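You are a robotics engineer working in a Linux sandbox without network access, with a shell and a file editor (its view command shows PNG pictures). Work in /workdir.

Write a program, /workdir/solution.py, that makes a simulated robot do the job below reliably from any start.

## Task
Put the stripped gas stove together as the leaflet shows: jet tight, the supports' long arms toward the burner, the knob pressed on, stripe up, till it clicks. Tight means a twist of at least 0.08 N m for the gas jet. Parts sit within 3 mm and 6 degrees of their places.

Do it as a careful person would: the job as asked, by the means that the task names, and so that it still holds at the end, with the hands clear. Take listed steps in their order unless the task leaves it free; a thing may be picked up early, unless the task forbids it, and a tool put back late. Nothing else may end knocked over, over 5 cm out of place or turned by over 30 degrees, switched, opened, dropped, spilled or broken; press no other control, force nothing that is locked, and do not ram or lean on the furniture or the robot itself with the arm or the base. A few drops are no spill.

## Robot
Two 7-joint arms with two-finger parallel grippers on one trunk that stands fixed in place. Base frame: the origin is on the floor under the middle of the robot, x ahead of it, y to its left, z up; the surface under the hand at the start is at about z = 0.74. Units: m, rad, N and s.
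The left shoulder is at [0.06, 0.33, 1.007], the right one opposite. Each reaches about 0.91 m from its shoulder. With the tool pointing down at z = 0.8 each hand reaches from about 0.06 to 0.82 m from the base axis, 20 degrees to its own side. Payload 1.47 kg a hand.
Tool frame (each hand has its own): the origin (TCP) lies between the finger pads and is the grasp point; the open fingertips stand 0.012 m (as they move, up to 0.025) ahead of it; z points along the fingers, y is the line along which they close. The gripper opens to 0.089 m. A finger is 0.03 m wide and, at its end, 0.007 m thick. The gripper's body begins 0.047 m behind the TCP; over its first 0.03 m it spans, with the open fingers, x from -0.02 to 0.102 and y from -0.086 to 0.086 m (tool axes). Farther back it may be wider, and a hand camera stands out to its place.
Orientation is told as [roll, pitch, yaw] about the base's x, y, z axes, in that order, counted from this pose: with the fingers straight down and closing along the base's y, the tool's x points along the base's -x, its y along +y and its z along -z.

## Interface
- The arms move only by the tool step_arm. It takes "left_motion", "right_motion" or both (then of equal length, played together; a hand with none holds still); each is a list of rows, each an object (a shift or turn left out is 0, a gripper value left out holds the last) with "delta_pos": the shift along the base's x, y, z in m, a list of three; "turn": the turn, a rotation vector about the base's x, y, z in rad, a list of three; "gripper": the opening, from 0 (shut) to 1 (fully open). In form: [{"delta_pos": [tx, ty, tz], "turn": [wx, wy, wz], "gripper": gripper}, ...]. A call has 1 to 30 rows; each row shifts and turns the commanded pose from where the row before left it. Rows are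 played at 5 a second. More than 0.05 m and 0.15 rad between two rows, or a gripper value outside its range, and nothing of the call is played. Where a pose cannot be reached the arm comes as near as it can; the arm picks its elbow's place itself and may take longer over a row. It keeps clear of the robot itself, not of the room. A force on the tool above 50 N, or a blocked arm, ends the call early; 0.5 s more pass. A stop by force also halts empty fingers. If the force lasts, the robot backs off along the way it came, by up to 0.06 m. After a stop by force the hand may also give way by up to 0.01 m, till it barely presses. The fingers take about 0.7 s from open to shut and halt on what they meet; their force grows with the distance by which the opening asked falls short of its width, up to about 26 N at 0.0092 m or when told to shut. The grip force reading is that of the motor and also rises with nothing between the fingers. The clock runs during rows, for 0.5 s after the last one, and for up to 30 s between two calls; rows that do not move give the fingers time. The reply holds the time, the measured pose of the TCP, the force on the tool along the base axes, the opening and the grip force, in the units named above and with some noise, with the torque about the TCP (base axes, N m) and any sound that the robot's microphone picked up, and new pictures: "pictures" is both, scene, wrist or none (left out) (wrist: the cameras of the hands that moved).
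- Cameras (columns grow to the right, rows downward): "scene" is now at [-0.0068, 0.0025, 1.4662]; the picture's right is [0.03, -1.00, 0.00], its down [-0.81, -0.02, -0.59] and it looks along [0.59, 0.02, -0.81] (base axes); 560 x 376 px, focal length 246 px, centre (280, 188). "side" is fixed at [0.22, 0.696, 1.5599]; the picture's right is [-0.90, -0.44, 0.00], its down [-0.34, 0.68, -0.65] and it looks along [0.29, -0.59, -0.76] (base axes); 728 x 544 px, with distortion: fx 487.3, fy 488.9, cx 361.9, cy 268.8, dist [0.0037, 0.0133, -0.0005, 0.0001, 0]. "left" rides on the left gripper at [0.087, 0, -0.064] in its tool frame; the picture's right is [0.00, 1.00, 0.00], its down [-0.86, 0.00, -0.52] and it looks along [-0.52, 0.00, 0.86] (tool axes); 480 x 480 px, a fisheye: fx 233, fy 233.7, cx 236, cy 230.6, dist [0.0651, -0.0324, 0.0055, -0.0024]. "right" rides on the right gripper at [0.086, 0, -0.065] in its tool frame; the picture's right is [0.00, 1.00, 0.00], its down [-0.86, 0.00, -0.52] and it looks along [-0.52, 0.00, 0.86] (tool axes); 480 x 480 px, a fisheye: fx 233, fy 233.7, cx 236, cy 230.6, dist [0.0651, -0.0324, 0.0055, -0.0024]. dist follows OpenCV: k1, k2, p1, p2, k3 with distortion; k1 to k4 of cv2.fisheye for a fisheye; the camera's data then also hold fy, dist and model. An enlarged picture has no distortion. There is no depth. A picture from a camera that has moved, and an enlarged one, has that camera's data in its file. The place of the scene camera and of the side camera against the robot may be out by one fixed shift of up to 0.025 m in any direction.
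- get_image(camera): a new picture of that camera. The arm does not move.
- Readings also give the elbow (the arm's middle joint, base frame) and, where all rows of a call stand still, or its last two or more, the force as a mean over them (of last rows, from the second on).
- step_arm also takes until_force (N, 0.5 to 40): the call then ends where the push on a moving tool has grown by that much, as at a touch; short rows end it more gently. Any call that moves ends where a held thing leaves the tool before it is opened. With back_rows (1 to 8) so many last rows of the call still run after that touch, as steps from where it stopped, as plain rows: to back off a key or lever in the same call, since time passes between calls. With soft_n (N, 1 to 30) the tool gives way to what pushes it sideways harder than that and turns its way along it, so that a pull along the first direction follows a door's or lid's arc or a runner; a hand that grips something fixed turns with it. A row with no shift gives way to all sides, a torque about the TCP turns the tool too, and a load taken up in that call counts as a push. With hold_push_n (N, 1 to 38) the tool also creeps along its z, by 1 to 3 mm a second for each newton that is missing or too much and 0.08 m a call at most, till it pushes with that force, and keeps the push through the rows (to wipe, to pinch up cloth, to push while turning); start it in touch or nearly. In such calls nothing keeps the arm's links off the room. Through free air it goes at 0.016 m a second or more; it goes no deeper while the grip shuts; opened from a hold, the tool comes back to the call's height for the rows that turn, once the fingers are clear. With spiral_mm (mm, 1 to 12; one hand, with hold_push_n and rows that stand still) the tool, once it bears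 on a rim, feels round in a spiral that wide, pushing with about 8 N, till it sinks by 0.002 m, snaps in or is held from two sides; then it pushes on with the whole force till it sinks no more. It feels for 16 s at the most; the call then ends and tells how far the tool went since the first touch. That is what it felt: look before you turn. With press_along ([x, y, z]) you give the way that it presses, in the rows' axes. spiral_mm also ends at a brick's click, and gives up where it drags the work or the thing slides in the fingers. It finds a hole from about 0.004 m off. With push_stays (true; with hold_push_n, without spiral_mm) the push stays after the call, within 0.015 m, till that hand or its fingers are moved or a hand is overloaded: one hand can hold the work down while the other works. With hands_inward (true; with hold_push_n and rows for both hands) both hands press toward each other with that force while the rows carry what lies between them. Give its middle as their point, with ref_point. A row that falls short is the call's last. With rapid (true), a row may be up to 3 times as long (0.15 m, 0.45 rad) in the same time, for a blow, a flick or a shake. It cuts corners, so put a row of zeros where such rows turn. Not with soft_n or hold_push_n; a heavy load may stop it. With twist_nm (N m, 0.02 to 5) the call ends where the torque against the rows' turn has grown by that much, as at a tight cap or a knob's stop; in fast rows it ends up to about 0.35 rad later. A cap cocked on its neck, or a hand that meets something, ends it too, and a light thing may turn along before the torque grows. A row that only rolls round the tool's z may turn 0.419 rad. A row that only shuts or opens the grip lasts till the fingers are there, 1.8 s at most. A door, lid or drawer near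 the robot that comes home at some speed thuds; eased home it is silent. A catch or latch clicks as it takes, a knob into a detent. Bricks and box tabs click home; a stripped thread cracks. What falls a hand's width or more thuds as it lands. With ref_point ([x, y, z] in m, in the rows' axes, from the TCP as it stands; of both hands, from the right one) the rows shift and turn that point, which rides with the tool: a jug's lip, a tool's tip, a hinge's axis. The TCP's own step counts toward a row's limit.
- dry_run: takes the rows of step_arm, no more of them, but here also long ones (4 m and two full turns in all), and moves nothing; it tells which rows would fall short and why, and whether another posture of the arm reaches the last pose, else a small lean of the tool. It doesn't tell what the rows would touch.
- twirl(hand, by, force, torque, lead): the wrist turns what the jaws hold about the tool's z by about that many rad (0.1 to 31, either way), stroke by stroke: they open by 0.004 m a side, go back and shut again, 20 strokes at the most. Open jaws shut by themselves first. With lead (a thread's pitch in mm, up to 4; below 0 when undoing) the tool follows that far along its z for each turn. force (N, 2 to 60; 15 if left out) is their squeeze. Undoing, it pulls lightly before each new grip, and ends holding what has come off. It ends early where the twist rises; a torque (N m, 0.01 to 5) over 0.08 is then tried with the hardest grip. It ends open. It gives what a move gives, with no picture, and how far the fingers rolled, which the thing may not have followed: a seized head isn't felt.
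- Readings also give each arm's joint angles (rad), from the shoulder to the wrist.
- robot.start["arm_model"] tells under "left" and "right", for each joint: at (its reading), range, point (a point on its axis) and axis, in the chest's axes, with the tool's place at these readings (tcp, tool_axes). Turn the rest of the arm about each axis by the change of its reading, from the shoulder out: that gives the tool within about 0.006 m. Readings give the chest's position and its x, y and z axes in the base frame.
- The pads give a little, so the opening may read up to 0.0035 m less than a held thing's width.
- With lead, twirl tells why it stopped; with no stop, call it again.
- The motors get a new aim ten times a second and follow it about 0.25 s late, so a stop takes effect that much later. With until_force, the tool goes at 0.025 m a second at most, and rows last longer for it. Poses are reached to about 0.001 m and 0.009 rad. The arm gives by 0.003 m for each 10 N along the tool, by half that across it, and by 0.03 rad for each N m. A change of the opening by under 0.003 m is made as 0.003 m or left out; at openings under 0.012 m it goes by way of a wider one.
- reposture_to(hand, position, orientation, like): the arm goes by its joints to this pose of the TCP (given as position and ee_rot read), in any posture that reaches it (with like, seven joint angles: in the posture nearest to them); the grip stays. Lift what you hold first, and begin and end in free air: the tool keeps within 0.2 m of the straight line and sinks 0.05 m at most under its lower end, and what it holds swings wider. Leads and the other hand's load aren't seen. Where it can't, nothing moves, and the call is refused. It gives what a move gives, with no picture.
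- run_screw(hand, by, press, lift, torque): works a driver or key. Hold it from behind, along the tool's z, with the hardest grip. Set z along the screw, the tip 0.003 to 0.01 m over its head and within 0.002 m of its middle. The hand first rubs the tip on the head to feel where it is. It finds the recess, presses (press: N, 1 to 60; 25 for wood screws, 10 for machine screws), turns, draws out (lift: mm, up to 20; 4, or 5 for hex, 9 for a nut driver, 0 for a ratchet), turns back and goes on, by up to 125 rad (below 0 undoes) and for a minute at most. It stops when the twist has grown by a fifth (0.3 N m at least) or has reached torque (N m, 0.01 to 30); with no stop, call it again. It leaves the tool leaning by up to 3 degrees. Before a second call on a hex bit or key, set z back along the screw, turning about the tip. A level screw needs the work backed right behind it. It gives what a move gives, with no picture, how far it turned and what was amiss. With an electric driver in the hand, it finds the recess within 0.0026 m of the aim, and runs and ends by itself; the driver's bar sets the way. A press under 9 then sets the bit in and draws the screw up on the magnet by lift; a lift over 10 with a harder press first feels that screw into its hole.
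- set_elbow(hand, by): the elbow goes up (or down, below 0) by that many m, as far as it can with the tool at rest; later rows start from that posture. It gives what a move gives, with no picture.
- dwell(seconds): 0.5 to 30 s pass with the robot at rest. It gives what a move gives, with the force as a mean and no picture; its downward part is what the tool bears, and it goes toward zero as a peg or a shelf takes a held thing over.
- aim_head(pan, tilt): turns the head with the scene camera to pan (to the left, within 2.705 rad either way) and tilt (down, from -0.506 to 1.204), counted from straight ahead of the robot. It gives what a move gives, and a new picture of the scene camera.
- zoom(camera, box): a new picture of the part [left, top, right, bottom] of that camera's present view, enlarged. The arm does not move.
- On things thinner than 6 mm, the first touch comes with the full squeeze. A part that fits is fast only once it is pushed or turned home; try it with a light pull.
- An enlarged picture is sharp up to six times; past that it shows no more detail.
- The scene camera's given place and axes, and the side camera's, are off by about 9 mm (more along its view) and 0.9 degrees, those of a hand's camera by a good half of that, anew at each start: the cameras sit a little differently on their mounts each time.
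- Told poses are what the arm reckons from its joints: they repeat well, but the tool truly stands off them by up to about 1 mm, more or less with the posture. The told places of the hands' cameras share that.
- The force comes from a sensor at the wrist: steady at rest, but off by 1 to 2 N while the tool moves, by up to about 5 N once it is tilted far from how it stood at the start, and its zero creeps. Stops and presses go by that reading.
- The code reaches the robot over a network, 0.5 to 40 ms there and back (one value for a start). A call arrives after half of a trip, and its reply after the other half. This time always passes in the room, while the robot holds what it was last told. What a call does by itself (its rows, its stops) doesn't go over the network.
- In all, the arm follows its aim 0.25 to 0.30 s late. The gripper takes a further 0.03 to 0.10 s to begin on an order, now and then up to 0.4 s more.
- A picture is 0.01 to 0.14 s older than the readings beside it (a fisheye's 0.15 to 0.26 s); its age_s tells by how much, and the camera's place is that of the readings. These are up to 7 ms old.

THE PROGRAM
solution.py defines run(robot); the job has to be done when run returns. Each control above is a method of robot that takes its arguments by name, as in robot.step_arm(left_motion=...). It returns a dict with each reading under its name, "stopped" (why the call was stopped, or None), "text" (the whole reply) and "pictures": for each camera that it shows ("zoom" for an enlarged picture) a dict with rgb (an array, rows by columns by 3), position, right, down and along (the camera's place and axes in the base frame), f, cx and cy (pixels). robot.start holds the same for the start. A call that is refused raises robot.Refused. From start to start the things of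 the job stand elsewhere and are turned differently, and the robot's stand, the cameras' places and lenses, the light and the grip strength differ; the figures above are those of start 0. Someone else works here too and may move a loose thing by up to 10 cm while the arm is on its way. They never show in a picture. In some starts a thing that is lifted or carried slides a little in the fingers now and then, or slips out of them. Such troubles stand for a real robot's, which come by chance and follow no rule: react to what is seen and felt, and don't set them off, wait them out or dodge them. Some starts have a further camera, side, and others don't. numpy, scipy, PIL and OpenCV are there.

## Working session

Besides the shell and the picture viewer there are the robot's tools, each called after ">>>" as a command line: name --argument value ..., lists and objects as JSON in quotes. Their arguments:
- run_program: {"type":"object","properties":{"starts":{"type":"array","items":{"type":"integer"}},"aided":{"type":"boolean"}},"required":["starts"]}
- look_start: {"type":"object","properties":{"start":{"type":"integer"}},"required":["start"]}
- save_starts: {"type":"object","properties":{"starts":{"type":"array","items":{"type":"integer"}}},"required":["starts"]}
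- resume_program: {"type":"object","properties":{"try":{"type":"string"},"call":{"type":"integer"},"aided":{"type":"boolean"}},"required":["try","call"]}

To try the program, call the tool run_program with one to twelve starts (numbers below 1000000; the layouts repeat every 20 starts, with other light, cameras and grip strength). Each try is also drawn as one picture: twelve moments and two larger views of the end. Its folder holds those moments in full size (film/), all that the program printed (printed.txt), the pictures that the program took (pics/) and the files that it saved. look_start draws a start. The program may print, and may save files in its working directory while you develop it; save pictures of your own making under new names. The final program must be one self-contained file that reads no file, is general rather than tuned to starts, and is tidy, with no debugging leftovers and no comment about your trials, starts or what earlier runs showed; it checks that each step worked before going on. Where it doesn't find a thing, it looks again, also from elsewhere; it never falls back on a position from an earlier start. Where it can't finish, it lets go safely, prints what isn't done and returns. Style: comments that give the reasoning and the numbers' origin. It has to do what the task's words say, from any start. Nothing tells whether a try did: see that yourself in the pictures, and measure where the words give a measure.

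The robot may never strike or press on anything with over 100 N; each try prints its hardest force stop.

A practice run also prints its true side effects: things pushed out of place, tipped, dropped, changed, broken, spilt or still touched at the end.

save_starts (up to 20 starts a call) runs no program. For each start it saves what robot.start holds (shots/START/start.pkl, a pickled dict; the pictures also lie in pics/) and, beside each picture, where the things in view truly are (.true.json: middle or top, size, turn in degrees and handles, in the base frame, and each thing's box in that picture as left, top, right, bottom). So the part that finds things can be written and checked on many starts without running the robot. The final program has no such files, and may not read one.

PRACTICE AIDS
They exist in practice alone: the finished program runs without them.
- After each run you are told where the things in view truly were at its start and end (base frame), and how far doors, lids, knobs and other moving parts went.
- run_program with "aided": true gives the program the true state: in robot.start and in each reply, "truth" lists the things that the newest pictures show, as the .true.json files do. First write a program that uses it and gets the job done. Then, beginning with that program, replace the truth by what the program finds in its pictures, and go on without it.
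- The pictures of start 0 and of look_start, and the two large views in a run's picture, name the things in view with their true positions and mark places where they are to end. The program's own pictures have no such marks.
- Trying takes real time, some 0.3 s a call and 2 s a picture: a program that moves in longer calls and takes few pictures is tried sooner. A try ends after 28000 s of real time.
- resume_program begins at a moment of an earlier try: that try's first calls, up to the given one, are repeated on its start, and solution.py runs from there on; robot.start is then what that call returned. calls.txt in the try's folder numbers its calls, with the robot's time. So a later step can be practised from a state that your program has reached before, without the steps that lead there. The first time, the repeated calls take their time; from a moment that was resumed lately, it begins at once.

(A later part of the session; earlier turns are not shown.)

```bash
cd /workdir && cat src/c_arm.py src/d_bench.py
```

```text
# ---------------------------------------------------------------------------
# One arm: its readings, its moves and its camera.
# ---------------------------------------------------------------------------

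class Stuck(Exception):
    """The job can't be finished."""


class Lost(Stuck):
    """A part isn't where it should be; it can be looked for and taken anew."""


def strides(a, b):
    """The length of a move in mean rows of 30 mm or 0.09 rad; easing makes the longest 1.5 times that."""
    distance, angle = gap(a, b)
    return max(distance / (30 * MM), angle / 0.09)


def eased(rows):
    s = np.linspace(0, 1, 2 + int(rows))[1:]
    return s * s * (3 - 2 * s)


class Load:
    """A part in the fingers."""

    def __init__(self, thing, hold, pose, width):
        self.thing, self.hold, self.width = thing, hold, width
        self.pose = pose  # in the tool's frame
        self.out = Z  # the way to draw it clear of where it is

    def blocks(self, tool):
        return [block.at(tool @ self.pose) for block in self.thing.kind.blocks]


def hand_blocks(tool, opening):
    return [block.at(tool) for block in finger_blocks(opening) + BODY + [WRIST]]


class Arm:
    def __init__(self, robot, side):
        self.robot, self.side = robot, side
        self.chain = Chain(robot.start, side)
        self.lens = robot.start["pictures"][side]
        self.mount = MOUNT
        self.load = None
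        self.aim, self.heard, self.zero = None, [], np.zeros(3)
        self.read(robot.start)

    def read(self, reply):
        def get(name):
            return np.array(reply[f"{self.side}_{name}"], float)

        self.pose = frame(Rotation.from_euler("xyz", get("ee_rot")).as_matrix(), get("position")) @ DOWN
        self.joints, self.opening = get("joint angles"), float(get("opening"))
        self.force, self.moment = get("wrist_force"), get("moment")
        self.reply = reply
        self.heard += [row for row in reply["text"].splitlines() if row.startswith("heard")]
        # Rows count from the commanded pose. After a stop that lies where the tool has come to rest.
        if self.aim is None or reply["stopped"]:
            self.aim = self.pose
        if self.load and (self.opening < self.load.width - 3 * MM or "left the tool" in reply["text"]):
            raise Lost(f"the {self.unload().name} slipped from the fingers")
        return reply

    def unload(self):
        """The held part is the bench's again; it is taken to be where the hand has it."""
        load, self.load = self.load, None
        load.thing.pose = self.pose @ load.pose
        return load.thing

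    def play(self, poses, opening=None, **options):
        """Go through these poses, one a row; returns why it was stopped, or None."""
        for first in range(0, len(poses), 30):
            rows = []
            for pose in poses[first:first + 30]:
                rows.append({"delta_pos": (pose[:3, 3] - self.aim[:3, 3]).tolist(),
                             "turn": turn_between(self.aim, pose).tolist()})
                self.aim = pose
            if opening is not None:
                rows[0]["gripper"] = float(np.clip(opening / OPEN, 0, 1))
            if self.read(self.robot.step_arm(**{f"{self.side}_motion": rows}, **options))["stopped"]:
                return self.reply["stopped"]
        return None

    def move(self, goal, opening=None, **options):
        """A straight move that eases in and out."""
        s = eased(strides(self.aim, goal))
        return self.play(between(self.aim, goal, s), opening, **options)

    def follow(self, postures, goal=None):
        """Go through the poses of these closely spaced postures, easing in and out."""
        poses = self.chain.forward(postures)[0]
        way = np.cumsum([0] + [strides(a, b) + 1e-6 for a, b in zip(poses, poses[1:])])
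        at = eased(way[-1]) * way[-1]
        poses = list(self.chain.forward(np.transpose([np.interp(at, way, joint) for joint in postures.T]))[0])
        return self.play(poses if goal is None else poses[:-1] + [goal])

    def rest(self):
        self.read(self.robot.dwell(seconds=0.5))

    def settle(self):
        """Come to rest in free air. The joints' steps miss the aim by about 0.5 mm at random;
        going half way toward each reading keeps a lasting error from building up."""
        self.rest()
        self.aim, self.zero = between(self.aim, self.pose, [0.5])[0], self.force

    def grip(self, opening):
        self.read(self.robot.step_arm(**{f"{self.side}_motion": [{"gripper": float(np.clip(opening / OPEN, 0, 1))}]}))

    def reposture(self, goal, like):
        angles = Rotation.from_matrix((goal @ DOWN)[:3, :3]).as_euler("xyz")
        self.aim = goal
        self.read(self.robot.reposture_to(hand=self.side, position=goal[:3, 3].tolist(),
                                          orientation=angles.tolist(), like=[float(a) for a in like]))

    def press(self, goal, force, step=MM):
        """Creep toward the goal till the push has grown by that force; True at such a touch.
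        A stop comes 0.25 s late, so 1 mm rows (5 mm/s) add only about 4 N."""
        start, way = self.aim, goal[:3, 3] - self.aim[:3, 3]
        rows = max(1, math.ceil(np.linalg.norm(way) / step))
        if not self.play(between(start, goal, np.linspace(0, 1, rows + 1)[1:]), until_force=force):
            return False
        self.aim = between(start, goal, [(self.pose[:3, 3] - start[:3, 3]) @ way / (way @ way)])[0]
        return True

    def lean(self, push):
        """One step toward pushing with that force, and with none across it; returns what is still missing.
        Joints and servos together give about 0.5 mm a newton, so 0.3 mm a newton can't overshoot."""
        self.play([moved(self.aim, 0.3 * MM * (push + self.force - self.zero))])
        self.rest()
        return np.linalg.norm(push + self.force - self.zero)

    def balls(self):
        """The hand and what it holds, in the tool's frame."""
        balls = hand_balls(self.opening)
        return balls if self.load is None else np.vstack([balls, carried([self.load.pose], self.load.thing.kind.balls)[0]])

    def blocks(self):
        """The forearm, the hand and what it holds, for the other arm to keep clear of."""
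        elbow, wrist = self.chain.forward(self.joints[None])[2][0, [3, 5]]
        forearm = cylinder(FOREARM / MM, (-60, np.linalg.norm(wrist - elbow) / MM + 60)).at(facing(wrist - elbow, elbow))
        return [forearm] + hand_blocks(self.pose, self.opening) + (self.load.blocks(self.pose) if self.load else [])

    def room(self, q, balls, blocks):
        """In each posture, the distance of the hand and the forearm from each block."""
        tool, _, joints = self.chain.forward(q)
        s = np.linspace(0, 1, 8)[:, None]
        forearm = joints[:, None, 3] * s + joints[:, None, 5] * (1 - s)
        forearm = np.concatenate([forearm, np.full((len(q), 8, 1), FOREARM)], 2)
        return np.minimum(clearance(carried(tool, balls), blocks), clearance(forearm, blocks))

    def costs(self, poses, balls, blocks):
        """How awkward each pose is: little room, a stretched arm, a swung elbow, the wrist near its stop."""
        q, reached = self.chain.solve(poses)
        costs = np.full(len(q), np.inf)
        if reached.any():
            q = q[reached]
            room = self.room(q, balls, blocks)
            tight = (np.maximum(0, 1 - room / (12 * MM)) ** 2).sum(1) * 6
            posture = (np.maximum(0, 1.1 - q[:, 3]) / 0.2) ** 2 + (q[:, 2] / 0.2) ** 2
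            posture += (np.maximum(0, np.abs(q[:, 6]) - 2.2) / 0.3) ** 2 + 0.02 * (q[:, 6] - self.joints[6]) ** 2
            costs[reached] = np.where(room.min(1) > 0.3 * MM, tight + posture, np.inf)
        return costs

    def cover(self, pose):
        """What of the hand stands in the camera's way with the tool at that pose."""
        return [block.at(pose) for block in finger_blocks(self.opening) + [PALM]]

    def zoom(self, box):
        return self.robot.zoom(camera=self.side, box=[int(edge) for edge in box])["pictures"]["zoom"]

    def look(self, point, radius, cover):
        """A picture of what lies within that radius of the point; None if that is out of view."""
        camera = self.pose @ self.mount
        local = apply(inverse(camera), point)
        if angle_between(local, Z) > 1.0:
            return None
        spread = radius / np.linalg.norm(local)
        half = max(40, round(self.lens["f"] * spread))  # a box of 80 px is as sharp as it gets
        if half > 110:
            along = unit(point - camera[:3, 3])
            down = unit(np.cross(along, camera[:3, 0]))
            axes = np.array([np.cross(down, along), down, along]).T
            return self.wide_view(axes, 300, 2 * round(300 * min(1.2, 1.1 * spread)), cover)
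        corner = np.clip(np.rint(fisheye_pixels(self.lens, local)) - half, 0, 480 - 2 * half)
        picture = self.zoom([*corner, *corner + 2 * half])
        return View(picture["rgb"], camera, picture["f"], (picture["cx"], picture["cy"]), cover)

    def wide_view(self, axes, focal, size, cover):
        picture = self.robot.get_image(camera=self.side)["pictures"][self.side]
        return straightened(picture, self.pose @ self.mount, axes, focal, size, cover)


# ---------------------------------------------------------------------------
# The bench: where the things are, how they are found, and how a hand gets about.
# ---------------------------------------------------------------------------

class Thing:
    def __init__(self, name, kind):
        self.name, self.kind = name, kind
        self.pose = None  # not known yet, or in a hand
        self.score = 0.0  # how well it was recognised
        self.standing = True  # upright at its usual height; else it may lie anyhow
        self.fitted = False  # whether it belongs to the assembled stove
        self.home = None  # where it last stood
        self.failed = []  # tool poses at which it couldn't be taken

    def blocks(self):
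        return [] if self.pose is None else [block.at(self.pose) for block in self.kind.blocks]

    def middle(self):
        return apply(self.pose, self.kind.shape.middle)


NADIR = np.array([-Y, -X, -Z]).T
TOP = Block((0, 2000), (-2000, 2000), (-50, -2)).at(shift(z=TABLE))  # 2 mm low, so that it hides no thing's foot
# Where a hand stands to look over the bench, 75 mm above the leaflet's top. The first
# stations cover what the arms can reach; the others are for what those didn't show.
STATIONS = ((0.5, 0.16), (0.33, 0.46), (0.33, -0.17), (0.56, -0.15), (0.22, 0.38), (0.55, 0.42),
            (0.42, -0.38), (0.58, 0.0), (0.62, 0.24), (0.2, 0.55), (0.2, 0.0), (0.64, -0.3))
# How a pose may be out in its three shifts and turns; a standing thing's height only by the arm's own error.
STANDING = [5 * MM, 5 * MM, 0.5 * MM, 0.001, 0.001, 0.1]
LYING = [5 * MM] * 3 + [0.1] * 3
FOUND = 0.45  # bare wood matches under a third of an outline, the right thing over half


def station(x, y):
    """The tool leans forward by the camera's own 30 degrees, so that it looks straight down."""
    return shift(np.clip(x, 0.2, 0.66), np.clip(y, -0.65, 0.65), 1.08) @ turn(-Y * math.pi / 6) @ turn(Z * math.pi) @ DOWN


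def parked(side):
    return station(0.3, 0.5 if side == "left" else -0.45)


def raised(pose, height, shoulder, pull):
    """The pose lifted to that height and drawn in toward the shoulder."""
    inward = unit((shoulder - pose[:3, 3]) * [1, 1, 0])
    return moved(pose, Z * max(0, height - pose[2, 3]) + inward * pull)


def match(kind, pose, views, slack, standing=True, guises=1):
    """The thing's pose within slack of the given one, and the share of its outline that the views show."""
    if not views:
        return pose, 0.0
    shape, pixel = kind.shape, views[0].pixel(pose[:3, 3])
    if standing:
        pose = search(shape, [pose @ t for t in kind.turns(slack, guises)], views, slack, max(2 * pixel, slack / 8))
    else:
        pivot, angle = frame(origin=apply(pose, shape.middle)), min(0.15, 0.6 * slack / shape.radius)
        axes = pose[:3, :3].T[:3 if kind.ways else 2]  # a round thing keeps its turn about its own axis
        poses = [pivot @ turn(by) @ inverse(pivot) @ pose for by in grid(angle, angle, axes)]
        pose = search(shape, poses, views, slack, slack / 3, (X, Y, Z))
    return refine(shape, pose, views, STANDING if standing else LYING, reach=max(1.2 * MM, 3 * pixel))


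class Bench:
    def __init__(self, robot):
        self.arms = {side: Arm(robot, side) for side in ("left", "right")}
        self.things = []
        self.fixtures = [TOP]

    def add(self, name, kind):
        self.things.append(Thing(name, kind))
        return self.things[-1]

    def other(self, arm):
        return self.arms["left" if arm.side == "right" else "right"]

    def nearer(self, y):
        return self.arms["left" if y > 0 else "right"]

    def blocks(self, *but):
        return self.fixtures + [block for thing in self.things if thing not in but for block in thing.blocks()]

    def around(self, arm):
        """All that this arm has to keep clear of."""
        return self.blocks() + self.other(arm).blocks()

    # -- Getting about ------------------------------------------------------

    def wake(self):
        """Both arms go to the sides, elbows up, and each camera finds its true place on its hand."""
        for arm in (self.arms["right"], self.arms["left"]):
            arm.reposture(parked(arm.side), arm.chain.solve([parked(arm.side)])[0][0])
        for arm in self.arms.values():
            arm.grip(OPEN)
            pictures = [arm.zoom(box) for box in FINGER_BOXES]
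            self.travel(arm, station(0.36, 0.3 if arm.side == "left" else -0.25))  # for another background
            arm.mount = find_mount(pictures + [arm.zoom(box) for box in FINGER_BOXES])

    def route(self, arm, goal):
        """Postures on a way to the goal that goes up, across and down, 20 mm clear of everything
        that isn't nearer at an end. A load is carried as low as that allows; on a longer way an
        empty hand keeps above whatever may lie about unseen."""
        balls, blocks = arm.balls(), self.around(arm)
        hang = arm.pose[2, 3] - apply(arm.pose, balls[:, :3])[:, 2].min()
        lowest = 0 if arm.load or gap(arm.aim, goal)[0] < 0.1 else 0.13
        best = (-np.inf, None)
        for pull, over in itertools.product((0, 0.04, 0.12), (0, 0.05, 0.08, 0.105, 0.135, 0.2, 0.3)):
            corners = [raised(pose, TABLE + over + hang, arm.chain.shoulder, pull) for pose in (arm.aim, goal)]
            q, reached = arm.chain.solve([arm.aim, *corners, goal])
            if over >= lowest and reached[1:].all():
                legs = [np.linspace(a, b, 2 + int(np.abs(b - a).max() / 0.03)) for a, b in zip(q, q[1:])]
                room = arm.room(np.vstack(legs), balls, blocks)
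                spare = (room.min(0) - np.minimum(20 * MM, room[[0, -1]].min(0) - 2 * MM)).min()
                if spare >= 0:
                    return legs
                if room.min() > MM:
                    best = max(best, (spare, legs), key=lambda entry: entry[0])
        if best[1] is None:
            raise Lost(f"the {arm.side} hand has no free way")
        return best[1]

    def park(self, arm):
        if gap(arm.aim, parked(arm.side))[0] > 0.01:
            self.go(arm, parked(arm.side))

    def travel(self, arm, goal):
        """Go to the goal; the other arm first makes way, unless it is holding something."""
        if not self.other(arm).load:
            self.park(self.other(arm))
        self.go(arm, goal)

    def go(self, arm, goal):
        distance, angle = gap(arm.aim, goal)
        if distance < 0.03 and angle < 0.3:
            arm.move(goal)
        else:
            up, across, down = self.route(arm, goal)
            arm.follow(np.vstack([up, across]))
            # Along rows the arm picks its own elbow; up here there is room to set it back.
            if not arm.reply["stopped"] and np.abs(arm.joints - down[0]).max() > 0.35:
                arm.reposture(arm.chain.forward(down[:1])[0][0], down[0])
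            if not arm.reply["stopped"]:
                arm.follow(down, goal)
        if not arm.reply["stopped"] and gap(arm.pose, goal)[0] > 3 * MM:
            arm.play([goal] * 5)  # near full stretch it falls behind its rows
        if arm.reply["stopped"] or gap(arm.pose, goal)[0] > 5 * MM:
            arm.aim = arm.pose
            raise Lost(f"the {arm.side} hand didn't get there")
        arm.settle()

    def stand_over(self, x, y):
        """Bring the nearer hand to the station there, and return it."""
        arm = self.nearer(y)
        self.travel(arm, station(x, y))
        return arm

    # -- Seeing -------------------------------------------------------------

    def in_the_way(self, arm, thing):
        """What may hide the thing from this arm's camera."""
        return arm.cover(arm.pose) + self.blocks(thing) + self.other(arm).cover(self.other(arm).pose)

    def pictures(self, arm, thing, pose, slack):
        """Views of the thing at about that pose: all of it, and the middle of a big one sharp."""
        shape, cover = thing.kind.shape, self.in_the_way(arm, thing)
        views = [arm.look(apply(pose, shape.middle), shape.radius + slack + 3 * MM, cover)]
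        if thing.kind in (STOVE, PAN, COVER):
            views.append(arm.look(apply(pose, shape.middle * Z), 0.06, cover))
        return [view for view in views if view is not None]

    def stereo(self, arm, thing, pose, tool):
        """Views from that pose of the tool and from 55 mm beside it: together they show
        heights, and the face of a plate that the fingers point at edge on."""
        beside = [tool @ shift(0, side * 55 * MM, -back) for side in (-1, 1) for back in (0, 0.03)]
        costs = arm.costs(beside, arm.balls(), self.around(arm))
        stops, views = [beside[costs.argmin()], tool] if costs.min() < np.inf else [tool], []
        for stop in stops[::-1] if tool is arm.aim else stops:
            self.travel(arm, stop)
            views += self.pictures(arm, thing, pose, 8 * MM)
        return views

    def scan(self, arm, wanted, least):
        """Look for these standing things from where the hand is; each keeps its best match so far.
        Only where the colours are at least so likely is a sharp picture taken."""
        view = arm.wide_view(NADIR, 260, 760, arm.cover(arm.pose))
        likeness = likenesses(view)
        for index, thing in enumerate(wanted):
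            free = view.unhidden(view.cover + self.blocks(*wanted[index:])[len(self.fixtures):])
            for colour, pose in proposals(thing.kind, view, likeness, free, 3):
                if colour > max((thing.score + 0.12) ** 2, 0.85 if thing.kind is LEAFLET else least):
                    views = self.pictures(arm, thing, pose, 0.024)
                    pose, share = match(thing.kind, pose, views, 0.024, guises=thing.kind.guises)
                    if share > FOUND and share * colour ** 0.5 > thing.score:
                        thing.pose, thing.score = pose, share * colour ** 0.5
            for smaller in wanted[index + 1:]:
                if smaller.score and any(block.distance(smaller.middle()) < 0 for block in thing.blocks()):
                    smaller.pose, smaller.score = None, 0.0  # that was a piece of this one

    def survey(self):
        """Look from station after station till all things are recognised well."""
        for count, (x, y) in enumerate(STATIONS):
            # Once all the bench has been seen, a fair match will do, and colours that glare has bleached.
            enough, least = (0.65, 0.5) if count < 4 else (0.45, 0.22)
            missing = [thing for thing in self.things if thing.score < enough]
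            if missing:
                self.scan(self.stand_over(x, y), missing, least)

    def measure(self, arm, thing, slack):
        """Correct a standing thing's pose from where the hand is; False where it isn't there."""
        pose, share = match(thing.kind, thing.pose, self.pictures(arm, thing, thing.pose, slack), slack)
        if share < FOUND:
            return False
        if thing.fitted:
            # The stove and what sits in it move as one. This also hands the
            # measuring arm's own error, up to 1 mm, on to all their places.
            change = pose @ inverse(thing.pose)
            for part in self.things:
                if part.fitted:
                    part.pose = change @ part.pose
        thing.pose = pose
        return True

    def vantage(self, arm, goal, thing):
        """A pose at or near the goal from which the camera sees much of the thing."""
        poses = [moved(goal, aside + Z * up) for up in (0, 0.05, 0.1) for aside in grid(0.08, 0.04)]
        shape, others, merits = thing.kind.shape, self.blocks(thing), []
        for pose, cost in zip(poses, arm.costs(poses, arm.balls(), self.blocks())):
            camera = pose @ arm.mount
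            points = apply(thing.pose, shape.outline(thing.pose, camera[:3, 3])[:, :3])
            seen = unit(apply(inverse(camera), points))[:, 2] > 0.6  # within 53 degrees of its axis
            for block in arm.cover(pose) + others:
                seen &= ~block.hides(camera[:3, 3], points, MM)
            ahead = angle_between(thing.middle() - camera[:3, 3], camera[:3, 2]) < 0.95
            merits.append(ahead * min(seen.mean(), 0.5) - gap(pose, goal)[0] - (cost > 20))
        return poses[np.argmax(merits)]

    def examine(self, thing, x, y):
        """The likeliest pose of a thing that lies anyhow near that spot, and how likely it is."""
        spot, views = np.array([x, y, TABLE + 0.03]), []
        for back, aside in ((0.16, 0.13), (0.16, -0.13), (0.02, 0)):
            arm = self.nearer(y)
            self.travel(arm, station(min(x, 0.72) - back, y + aside))
            views.insert(0, arm.look(spot, SPOT + thing.kind.shape.radius, self.in_the_way(arm, thing)))
        return recognise(thing, views, self.blocks(thing))

    def find(self, thing):
        """Look for a part that has fallen or been moved, in growing circles round its last place."""
        last = np.array([0.5, 0.1, 0]) if thing.pose is None else thing.middle()
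        for x, y, _ in last + sorted(grid(0.6, 1.5 * SPOT), key=np.linalg.norm):
            if 0.2 < x < 0.95 and abs(y) < 0.7:
                score, pose = self.examine(thing, x, y)
                if score > FOUND:
                    thing.pose, thing.standing, thing.fitted = pose, False, False
                    return
        thing.pose = None
        raise Stuck(f"the {thing.name} isn't to be found")
```

```bash
cd /workdir && cat src/e_hands.py
```

```text
# ---------------------------------------------------------------------------
# Ways to hold the parts.
# ---------------------------------------------------------------------------

class Hold:
    """A way to take an upright part from above. In mm, in the part's frame: its width between
    the fingers, the point between their tips, the play on each side of it as they come down,
    and the floor under them. Yaws and the greatest lean are in degrees."""

    def __init__(self, width, tips, play=6, floor=-99, yaws=range(0, 360, 15), lean=30, cost=0, axes=np.eye(4)):
        self.width, self.opening = width * MM, min(OPEN, (width + 2 * play) * MM)
        self.tips, self.floor, self.cost, self.axes = np.array(tips) * MM, floor * MM, cost, axes
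        self.yaws = np.radians(yaws)
        self.tilts = np.radians([t for t in (0, 10, -10, 20, -20, 30, -30) if abs(t) <= lean])

    def grasp(self, yaw, tilt):
        """The tool's pose in the part's frame. A tilt lowers one corner of the 31 mm wide fingers."""
        lift = max(0, self.floor + 15.5 * MM * abs(math.sin(tilt)) - self.tips[2])
        return self.axes @ flat(*self.tips + Z * lift, yaw) @ turn(Y * tilt) @ DOWN @ shift(z=-tip_lead(self.width))


class Pinch(Hold):
    """A way to pick up a part that has fallen over: from whichever side is now uppermost."""

    def grasps(self, pose, floor):
        """With the part at that pose: costs and grasps that reach up to 12 mm past the point, as the floor allows."""
        for yaw, tilt, aside in itertools.product(self.yaws, np.arange(24) * math.tau / 24, (0, -1, 1)):
            grasp = self.grasp(yaw, tilt) @ shift(x=12 * MM * aside)
            x, y, z, height = (pose @ grasp @ shift(z=tip_lead(self.width)))[2]
            if z < -0.75:
                lowest = height - 15.5 * MM * abs(x) - (self.opening / 2 + 7.7 * MM) * abs(y)
                depth = min(12 * MM, (lowest - floor - 0.3 * MM) / -z)
                if depth > 0.7 * MM:
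                    yield self.cost + 8 * MM / depth + 2 * abs(aside) + 8 * (1 + z), grasp @ shift(z=depth)


# The hand can only lean about the line along which it closes, so long parts have a second
# hold, end to end, for when the arm has to lean the other way to reach them. The second
# holds of jet and knob leave room for the other hand's fingers.
HOLDS = {
    JET: [Hold(16, (0, 0, 3), lean=0), Hold(16, (0, 0, 9), lean=0, cost=9)],  # upright, to be screwed on
    IGNITER: [Hold(12, (0, 0, 30), play=7)],
    PAN: [Hold(51.2, (0, 0, 4), floor=4, lean=20)],  # by its collar
    CUP: [Hold(56, (0, 0, 38))],
    CROWN: [Hold(58, (0, 0, 6.5), floor=2)],
    CAP: [Hold(59, (0, 0, 6.5), floor=2)],
    SUPPORT: [Hold(3.8, (0, 0, 28), play=7, floor=20, yaws=(0, 180)),
              Hold(77.7, (-7, 0, 38), play=3.5, yaws=(90, 270), cost=6)],
    COVER: [Hold(13.7, (0, 0, 12.5), play=7, floor=12, yaws=(90, 270)),  # by its handle
            Hold(55.6, (0, 0, 12.5), floor=12, yaws=(0, 180), cost=3)],
    KNOB: [Hold(9.2, (0, -35, -9), yaws=(90, 270), lean=0),  # by its bar, 1.5 mm clear of its body
           Hold(39.8, (0, -21, -6), yaws=(90, 270), lean=0, cost=20)],
}
PINCHES = {
    JET: [Pinch(16, (0, 0, 3))],
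    IGNITER: [Pinch(12, (0, 0, 10))],
    CUP: [Pinch(28, (0, 0, 15))],
    CROWN: [Pinch(58, (0, 0, 11))],
    CAP: [Pinch(59, (0, 0, 10))],
    SUPPORT: [Pinch(25.6, (0, 0, 8), yaws=(90, 270)), Pinch(77.7, (-7, 0, 46), play=4, yaws=(90, 270), cost=2)]
    + [Pinch(3.8, tips, yaws=(0, 180)) for tips in ((0, 0, 6), (-39, 0, 46), (27, 0, 46))],
    KNOB: [Pinch(39.8, (0, 0, 8), axes=FACE_FRONT), Pinch(9.2, (0, -23, -6), yaws=(90, 270))],
}

# A plan holds a part with a grasp, and turns it by way about its own axis at the seat.
Plan = collections.namedtuple("Plan", "cost arm hold grasp way")


def backed(tool, by=70 * MM):
    """The tool drawn back along its fingers; from 70 mm the camera has the part in the middle of its view."""
    return tool @ shift(z=-by)


class Seat:
    """A part's place: its pose in the frame of a host, and a mark that shows where the host is.
    Along its way out, in mm: it first meets anything at entry and stops by itself at short.
    A part that has slid down in the fingers seems to stop early; up to sure it may be let go."""

    def __init__(self, host, local, entry, sure=15, short=0, out=Z, mark=None):
        self.host, self.local, self.out, self.mark = host, local, out, mark or host
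        self.entry, self.sure, self.short = entry * MM, sure * MM, short * MM

    def pose(self, out=0.0):
        return self.host.pose @ self.local @ frame(origin=self.out * out)

    def hover(self):
        return self.pose(self.entry + 22 * MM)

    def inward(self):
        return -self.pose()[:3, :3] @ self.out

    def missing(self, pose):
        """How far a part at that pose still has to go in."""
        return (self.pose(self.short)[:3, 3] - pose[:3, 3]) @ self.inward()


class Planner(Bench):
    def puts(self, arm, thing, seat):
        """The plans with which this arm reaches the seat."""
        plans, blocks = [], self.blocks(thing)
        for hold in HOLDS[thing.kind]:
            balls, count = hand_balls(hold.opening), len(hold.yaws)
            step = count // (thing.kind.ways or count)
            for tilt in hold.tilts:
                grasps = [hold.grasp(yaw, tilt) for yaw in hold.yaws]
                tools = [stop @ grasp for stop in (seat.pose(), seat.hover()) for grasp in grasps]
                costs = arm.costs(tools + [backed(tool) for tool in tools[:count]], balls, blocks).reshape(3, -1).sum(0)
                for i, grasp in enumerate(grasps):
                    # A part that is the same when turned round may go in whichever way is handiest.
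                    k = i % step + step * costs[i % step::step].argmin()
                    way = turn(Z * (hold.yaws[k] - hold.yaws[i]))
                    plans.append(Plan(hold.cost + (tilt / 0.2) ** 2 + costs[k], arm, hold, grasp, way))
        return [plan for plan in plans if plan.cost < np.inf]

    def pinches(self, arm, thing):
        """The pinches with which the closing fingers meet no other bit of the part first."""
        plans, floor = [], apply(thing.pose, thing.kind.balls[:, :3])[:, 2].min()
        for pinch in PINCHES.get(thing.kind, []):
            balls = hand_balls(pinch.width + 4 * MM)
            for cost, grasp in pinch.grasps(thing.pose, floor):
                if clearance(carried([grasp], balls), thing.kind.blocks).min() > MM:
                    plans.append(Plan(cost, arm, pinch, grasp, None))
        return plans

    def takes(self, plans, thing, pose):
        """Those of the plans that can take the part at that pose, the handiest first."""
        priced = []
        for (arm, hold), group in itertools.groupby(plans, key=lambda plan: (plan.arm, plan.hold)):
            group = list(group)
            tools = [pose @ plan.grasp for plan in group]
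            stops = tools + [backed(tool) for tool in tools] + [moved(tool, Z * 0.05) for tool in tools]
            costs = arm.costs(stops, hand_balls(hold.opening), self.blocks(thing)).reshape(3, -1).sum(0)
            for plan, tool, cost in zip(group, tools, costs):
                failures = sum(strides(tool, failed) < 4 and gap(tool, failed)[0] < 0.02 for failed in thing.failed)
                priced.append(plan._replace(cost=plan.cost + cost + 15 * failures))
        return sorted((plan for plan in priced if plan.cost < np.inf), key=lambda plan: plan.cost)

    def plan(self, thing, pose, seat):
        """The handiest way for one hand to bring the thing from that pose to the seat."""
        plans = self.takes([plan for arm in self.arms.values() for plan in self.puts(arm, thing, seat)], thing, pose)
        return plans[0] if plans else Plan(np.inf, None, None, None, None)

    def way_to(self, seat, things, spare_seats):
        """The thing that is handiest to bring to the seat, and the seats it goes through: where
        no one hold reaches both ends, it is set down in a spare seat and taken anew."""
        options = [(self.plan(thing, thing.pose, seat).cost, thing, [seat]) for thing in things]
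        for spare in spare_seats if min(option[0] for option in options) > 8 else ():
            onward = 8 + self.plan(things[0], spare.pose(), seat).cost
            options += [(onward + self.plan(thing, thing.pose, spare).cost, thing, [spare, seat]) for thing in things]
        return min(options, key=lambda option: option[0])[1:]

    def relay(self, thing, seat):
        """For a part that has fallen over: a plan to pick it up, a pose at which to hold it
        out, and a plan for the other hand to take it there the right way up. None if there is none."""
        pairs = []
        for giver in self.arms.values():
            seconds = self.puts(self.other(giver), thing, seat)
            clouds = [carried([plan.grasp, backed(plan.grasp, 0.03)], hand_balls(plan.hold.opening)).reshape(-1, 4)
                      for plan in seconds]
            found = 0
            for first in self.takes(self.pinches(giver, thing), thing, thing.pose)[:60] if seconds else ():
                blocks = hand_blocks(first.grasp, first.hold.opening) + hand_blocks(first.grasp, first.hold.width)
                rooms = [clearance(cloud[None], blocks).min() for cloud in clouds]
                costs = [plan.cost + 30 * MM / room if room > 1.5 * MM else np.inf for plan, room in zip(seconds, rooms)]
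                if min(costs) < np.inf:
                    pairs.append((first.cost + min(costs), first, seconds[np.argmin(costs)]))
                    found += 1
                    if found == 6:
                        break
        best = (np.inf, None)
        for cost, first, second in sorted(pairs, key=lambda pair: pair[0]):
            if cost + 12 < best[0]:
                more, meeting = self.meeting(thing, first, second)
                best = min(best, (cost + more, (first, meeting, second)), key=lambda entry: entry[0])
        return best[1]

    def meeting(self, thing, first, second):
        """The cost and the pose of the best place to pass the part: low, near to where it
        lies, with each hand coming from its own side."""
        left, right = sorted((first, second), key=lambda plan: plan.arm.side)
        across = facing(right.grasp[:3, 2] - left.grasp[:3, 2], thing.kind.shape.middle)
        poses = []
        for yaw, roll, spin in itertools.product((0, -0.6, 0.6), (0, -0.5, 0.5), np.arange(12) * math.tau / 12):
            attitude = turn(Z * yaw) @ turn(X * (roll - math.pi / 2)) @ turn(Z * spin) @ inverse(across)
            if all(z < 0.2 and x > -0.3 for x, _, z, _ in ((attitude @ plan.grasp)[:, 2] for plan in (left, right))):
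                poses += [shift(x, y, TABLE + z) @ attitude
                          for x in (0.38, 0.52) for y in (-0.25, -0.12, 0, 0.15, 0.3) for z in (0.07, 0.12, 0.19)]
        poses = np.array(poses).reshape(-1, 4, 4)
        costs = 30 * (poses[:, 2, 3] - TABLE) + 10 * np.linalg.norm(poses[:, :2, 3] - thing.pose[:2, 3], axis=1)
        for plan, back in itertools.product((first, second), (0, 70 * MM)):
            balls = np.vstack([hand_balls(plan.hold.opening), carried([inverse(plan.grasp)], thing.kind.balls)[0]])
            open_ = costs < np.inf
            if open_.any():
                costs[open_] += plan.arm.costs(poses[open_] @ backed(plan.grasp, back), balls, self.blocks(thing))
        return (costs.min(), poses[costs.argmin()]) if len(poses) else (np.inf, None)


# ---------------------------------------------------------------------------
# Taking a part and setting it in its place.
# ---------------------------------------------------------------------------

# Where to try a part that stops early, in mm. The second try lands on the rim for certain
# and so tells how low the part hangs; the later steps are under the width of the chamfers.
FEEL_AROUND = np.array([(0, 0), (0, 7), (0, 0)] + [point[:2] for point in circle(1.3, 0, 4) + circle(2.6, 0, 8)])


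class Hands(Planner):
    def sight(self, arm, seat, tool):
        """Measure where the seat is, from about that pose of the tool."""
        self.travel(arm, self.vantage(arm, tool, seat.mark))
        if not self.measure(arm, seat.mark, 8 * MM):
            raise Lost(f"the {seat.mark.name} has moved")

    def take(self, thing, plan):
        """Take the part from where it stands or lies, or from the other hand."""
        arm, hold, grasp, giver = plan.arm, plan.hold, plan.grasp, self.other(plan.arm)
        thing.failed.append(thing.pose @ grasp)
        arm.grip(hold.opening)
        views = self.stereo(arm, thing, thing.pose, backed(thing.pose @ grasp))
        pose, share = match(thing.kind, thing.pose, views, 12 * MM if giver.load else 8 * MM, thing.standing)
        if share < FOUND:
            raise Lost(f"the {thing.name} has moved")
        thing.pose = pose
        arm.move(backed(pose @ grasp, 40 * MM))
        if arm.press(pose @ grasp, 6, 4 * MM) and gap(arm.pose, pose @ grasp)[0] > 2.5 * MM:
            raise Lost(f"the fingers met something on their way to the {thing.name}")
        arm.settle()
        if thing.standing:
            thing.home = pose
            if refine(thing.kind.shape, pose, self.pictures(arm, thing, pose, 4 * MM), STANDING)[1] < 0.8 * FOUND:
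                raise Lost(f"the {thing.name} has moved")
        arm.grip(0)
        arm.rest()
        if not -4 * MM < arm.opening - hold.width < 2 * MM:  # the pads give by up to 3.5 mm
            raise Lost(f"the fingers didn't close on the {thing.name}")
        # The fingers have centred it and, unless it is round there, squared it up.
        pose = inverse(arm.pose) @ pose
        pose[1, 3] = inverse(grasp)[1, 3]
        if len(hold.yaws) == 2:
            pose = turn(turn_between(pose, inverse(grasp)) * [1, 0, 1]) @ pose
        arm.load = Load(thing, hold, pose, arm.opening)
        if giver.load:
            self.let_go(giver)
        elif arm.press(moved(arm.aim, Z * 30 * MM), 15, 4 * MM):  # the heaviest part weighs under 5 N
            self.let_go(arm)
            raise Lost(f"the {thing.name} is caught")
        thing.pose, thing.fitted, thing.failed = None, False, []

    def pass_over(self, thing, first, meeting, second):
        self.take(thing, first)
        self.travel(first.arm, meeting @ first.grasp)
        thing.pose, thing.standing = first.arm.pose @ first.arm.load.pose, False
        self.take(thing, second)

    def see_load(self, arm):
        """Correct how low the held part hangs, from a picture of it."""
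        shape, pose = arm.load.thing.kind.shape, arm.pose @ arm.load.pose
        views = [arm.look(apply(pose, shape.middle), shape.radius + 12 * MM, arm.cover(arm.pose))]
        slid = search(shape, [pose], views, 14 * MM, 1.5 * MM, [Z])
        slid, share = refine(shape, slid, views, [0.2 * MM, 0.2 * MM, 3 * MM, 0.01, 0.01, 0.002])
        if share > FOUND and gap(slid, pose)[0] > MM:
            arm.load.pose = inverse(arm.pose) @ slid

    def put(self, arm, seat, way):
        """Bring the held part into its seat. Where it stops early, feel for the way in."""
        self.travel(arm, seat.hover() @ way @ inverse(arm.load.pose))
        across = np.array([X, np.cross(seat.out, X)]) * MM
        arm.load.out, highest = -seat.inward(), 0.0
        for offset in FEEL_AROUND:
            if not seat.out[2]:  # on a level way in, a part that has slid down would miss
                self.see_load(arm)
            tool = frame(origin=offset @ across) @ way @ inverse(arm.load.pose)
            arm.move(seat.hover() @ tool)
            arm.settle()
            for force in (4, 7):  # the firmer push lets a chamfer lead it in
                if not arm.press(seat.pose(-5 * MM) @ tool, force):
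                    raise Lost(f"the {arm.load.thing.name} met no seat")
                missing = seat.missing(arm.pose @ arm.load.pose)
                if missing < 2.2 * MM:
                    return
            if missing < max(seat.sure, highest - 0.6 * (seat.entry - seat.short)):
                return
            highest = max(highest, missing)
            arm.move(seat.hover() @ tool)
        raise Lost(f"the {arm.load.thing.name} doesn't go in")

    def let_go(self, arm):
        opening = arm.load.hold.opening
        arm.unload()
        arm.grip(opening)
        arm.move(backed(arm.aim))
        arm.settle()

    def set_down(self, arm):
        """Put the held part back where it stood, or else on a free spot; leave it where it is if it is fast."""
        load, balls = arm.load, arm.balls()
        if not arm.press(moved(arm.aim, load.out * 30 * MM), 8, 2 * MM):
            hang = arm.pose[2, 3] - apply(arm.pose, balls[:, :3])[:, 2].min()
            spots = [frame(arm.aim[:3, :3], (x, y, TABLE + hang)) for x in np.arange(0.38, 0.7, 0.05) for y in np.arange(-0.25, 0.5, 0.05)]
            costs = [20 + 10 * gap(spot, arm.aim)[0] for spot in spots]
            if load.thing.home is not None:
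                spots, costs = spots + [load.thing.home @ inverse(load.pose)], costs + [0]
            spots = [moved(spot, Z * 30 * MM) for spot in spots]
            self.travel(arm, spots[(costs + arm.costs(spots, balls, self.around(arm))).argmin()])
            arm.press(moved(arm.aim, -Z * 40 * MM), 4)
        self.let_go(arm)

    def check(self, arm, thing, seat, way):
        """See that the part sits at its place, within the 3 mm and 6 degrees allowed less what the camera may err."""
        def sits():
            place = seat.pose() @ way
            angle = angle_between(pose[:3, 2], Z) if thing.kind.ways == 0 else gap(pose, place)[1]
            return share > FOUND and gap(pose @ middle, place @ middle)[0] < 2.2 * MM and angle < 0.08

        middle = frame(origin=thing.kind.shape.middle)
        views = self.stereo(arm, thing, thing.pose, arm.aim)
        level, _ = match(thing.kind, seat.pose() @ way, views, 4 * MM)
        pose, share = refine(thing.kind.shape, level, views, [5 * MM, 5 * MM, 2 * MM, 0.03, 0.03, 0.1])
        if not sits():
            self.sight(arm, seat, arm.aim)  # the stove may have been nudged along with it
        if not sits():
            raise Lost(f"the {thing.name} doesn't sit in its place")
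        thing.pose, thing.fitted, thing.standing = level, True, True
```

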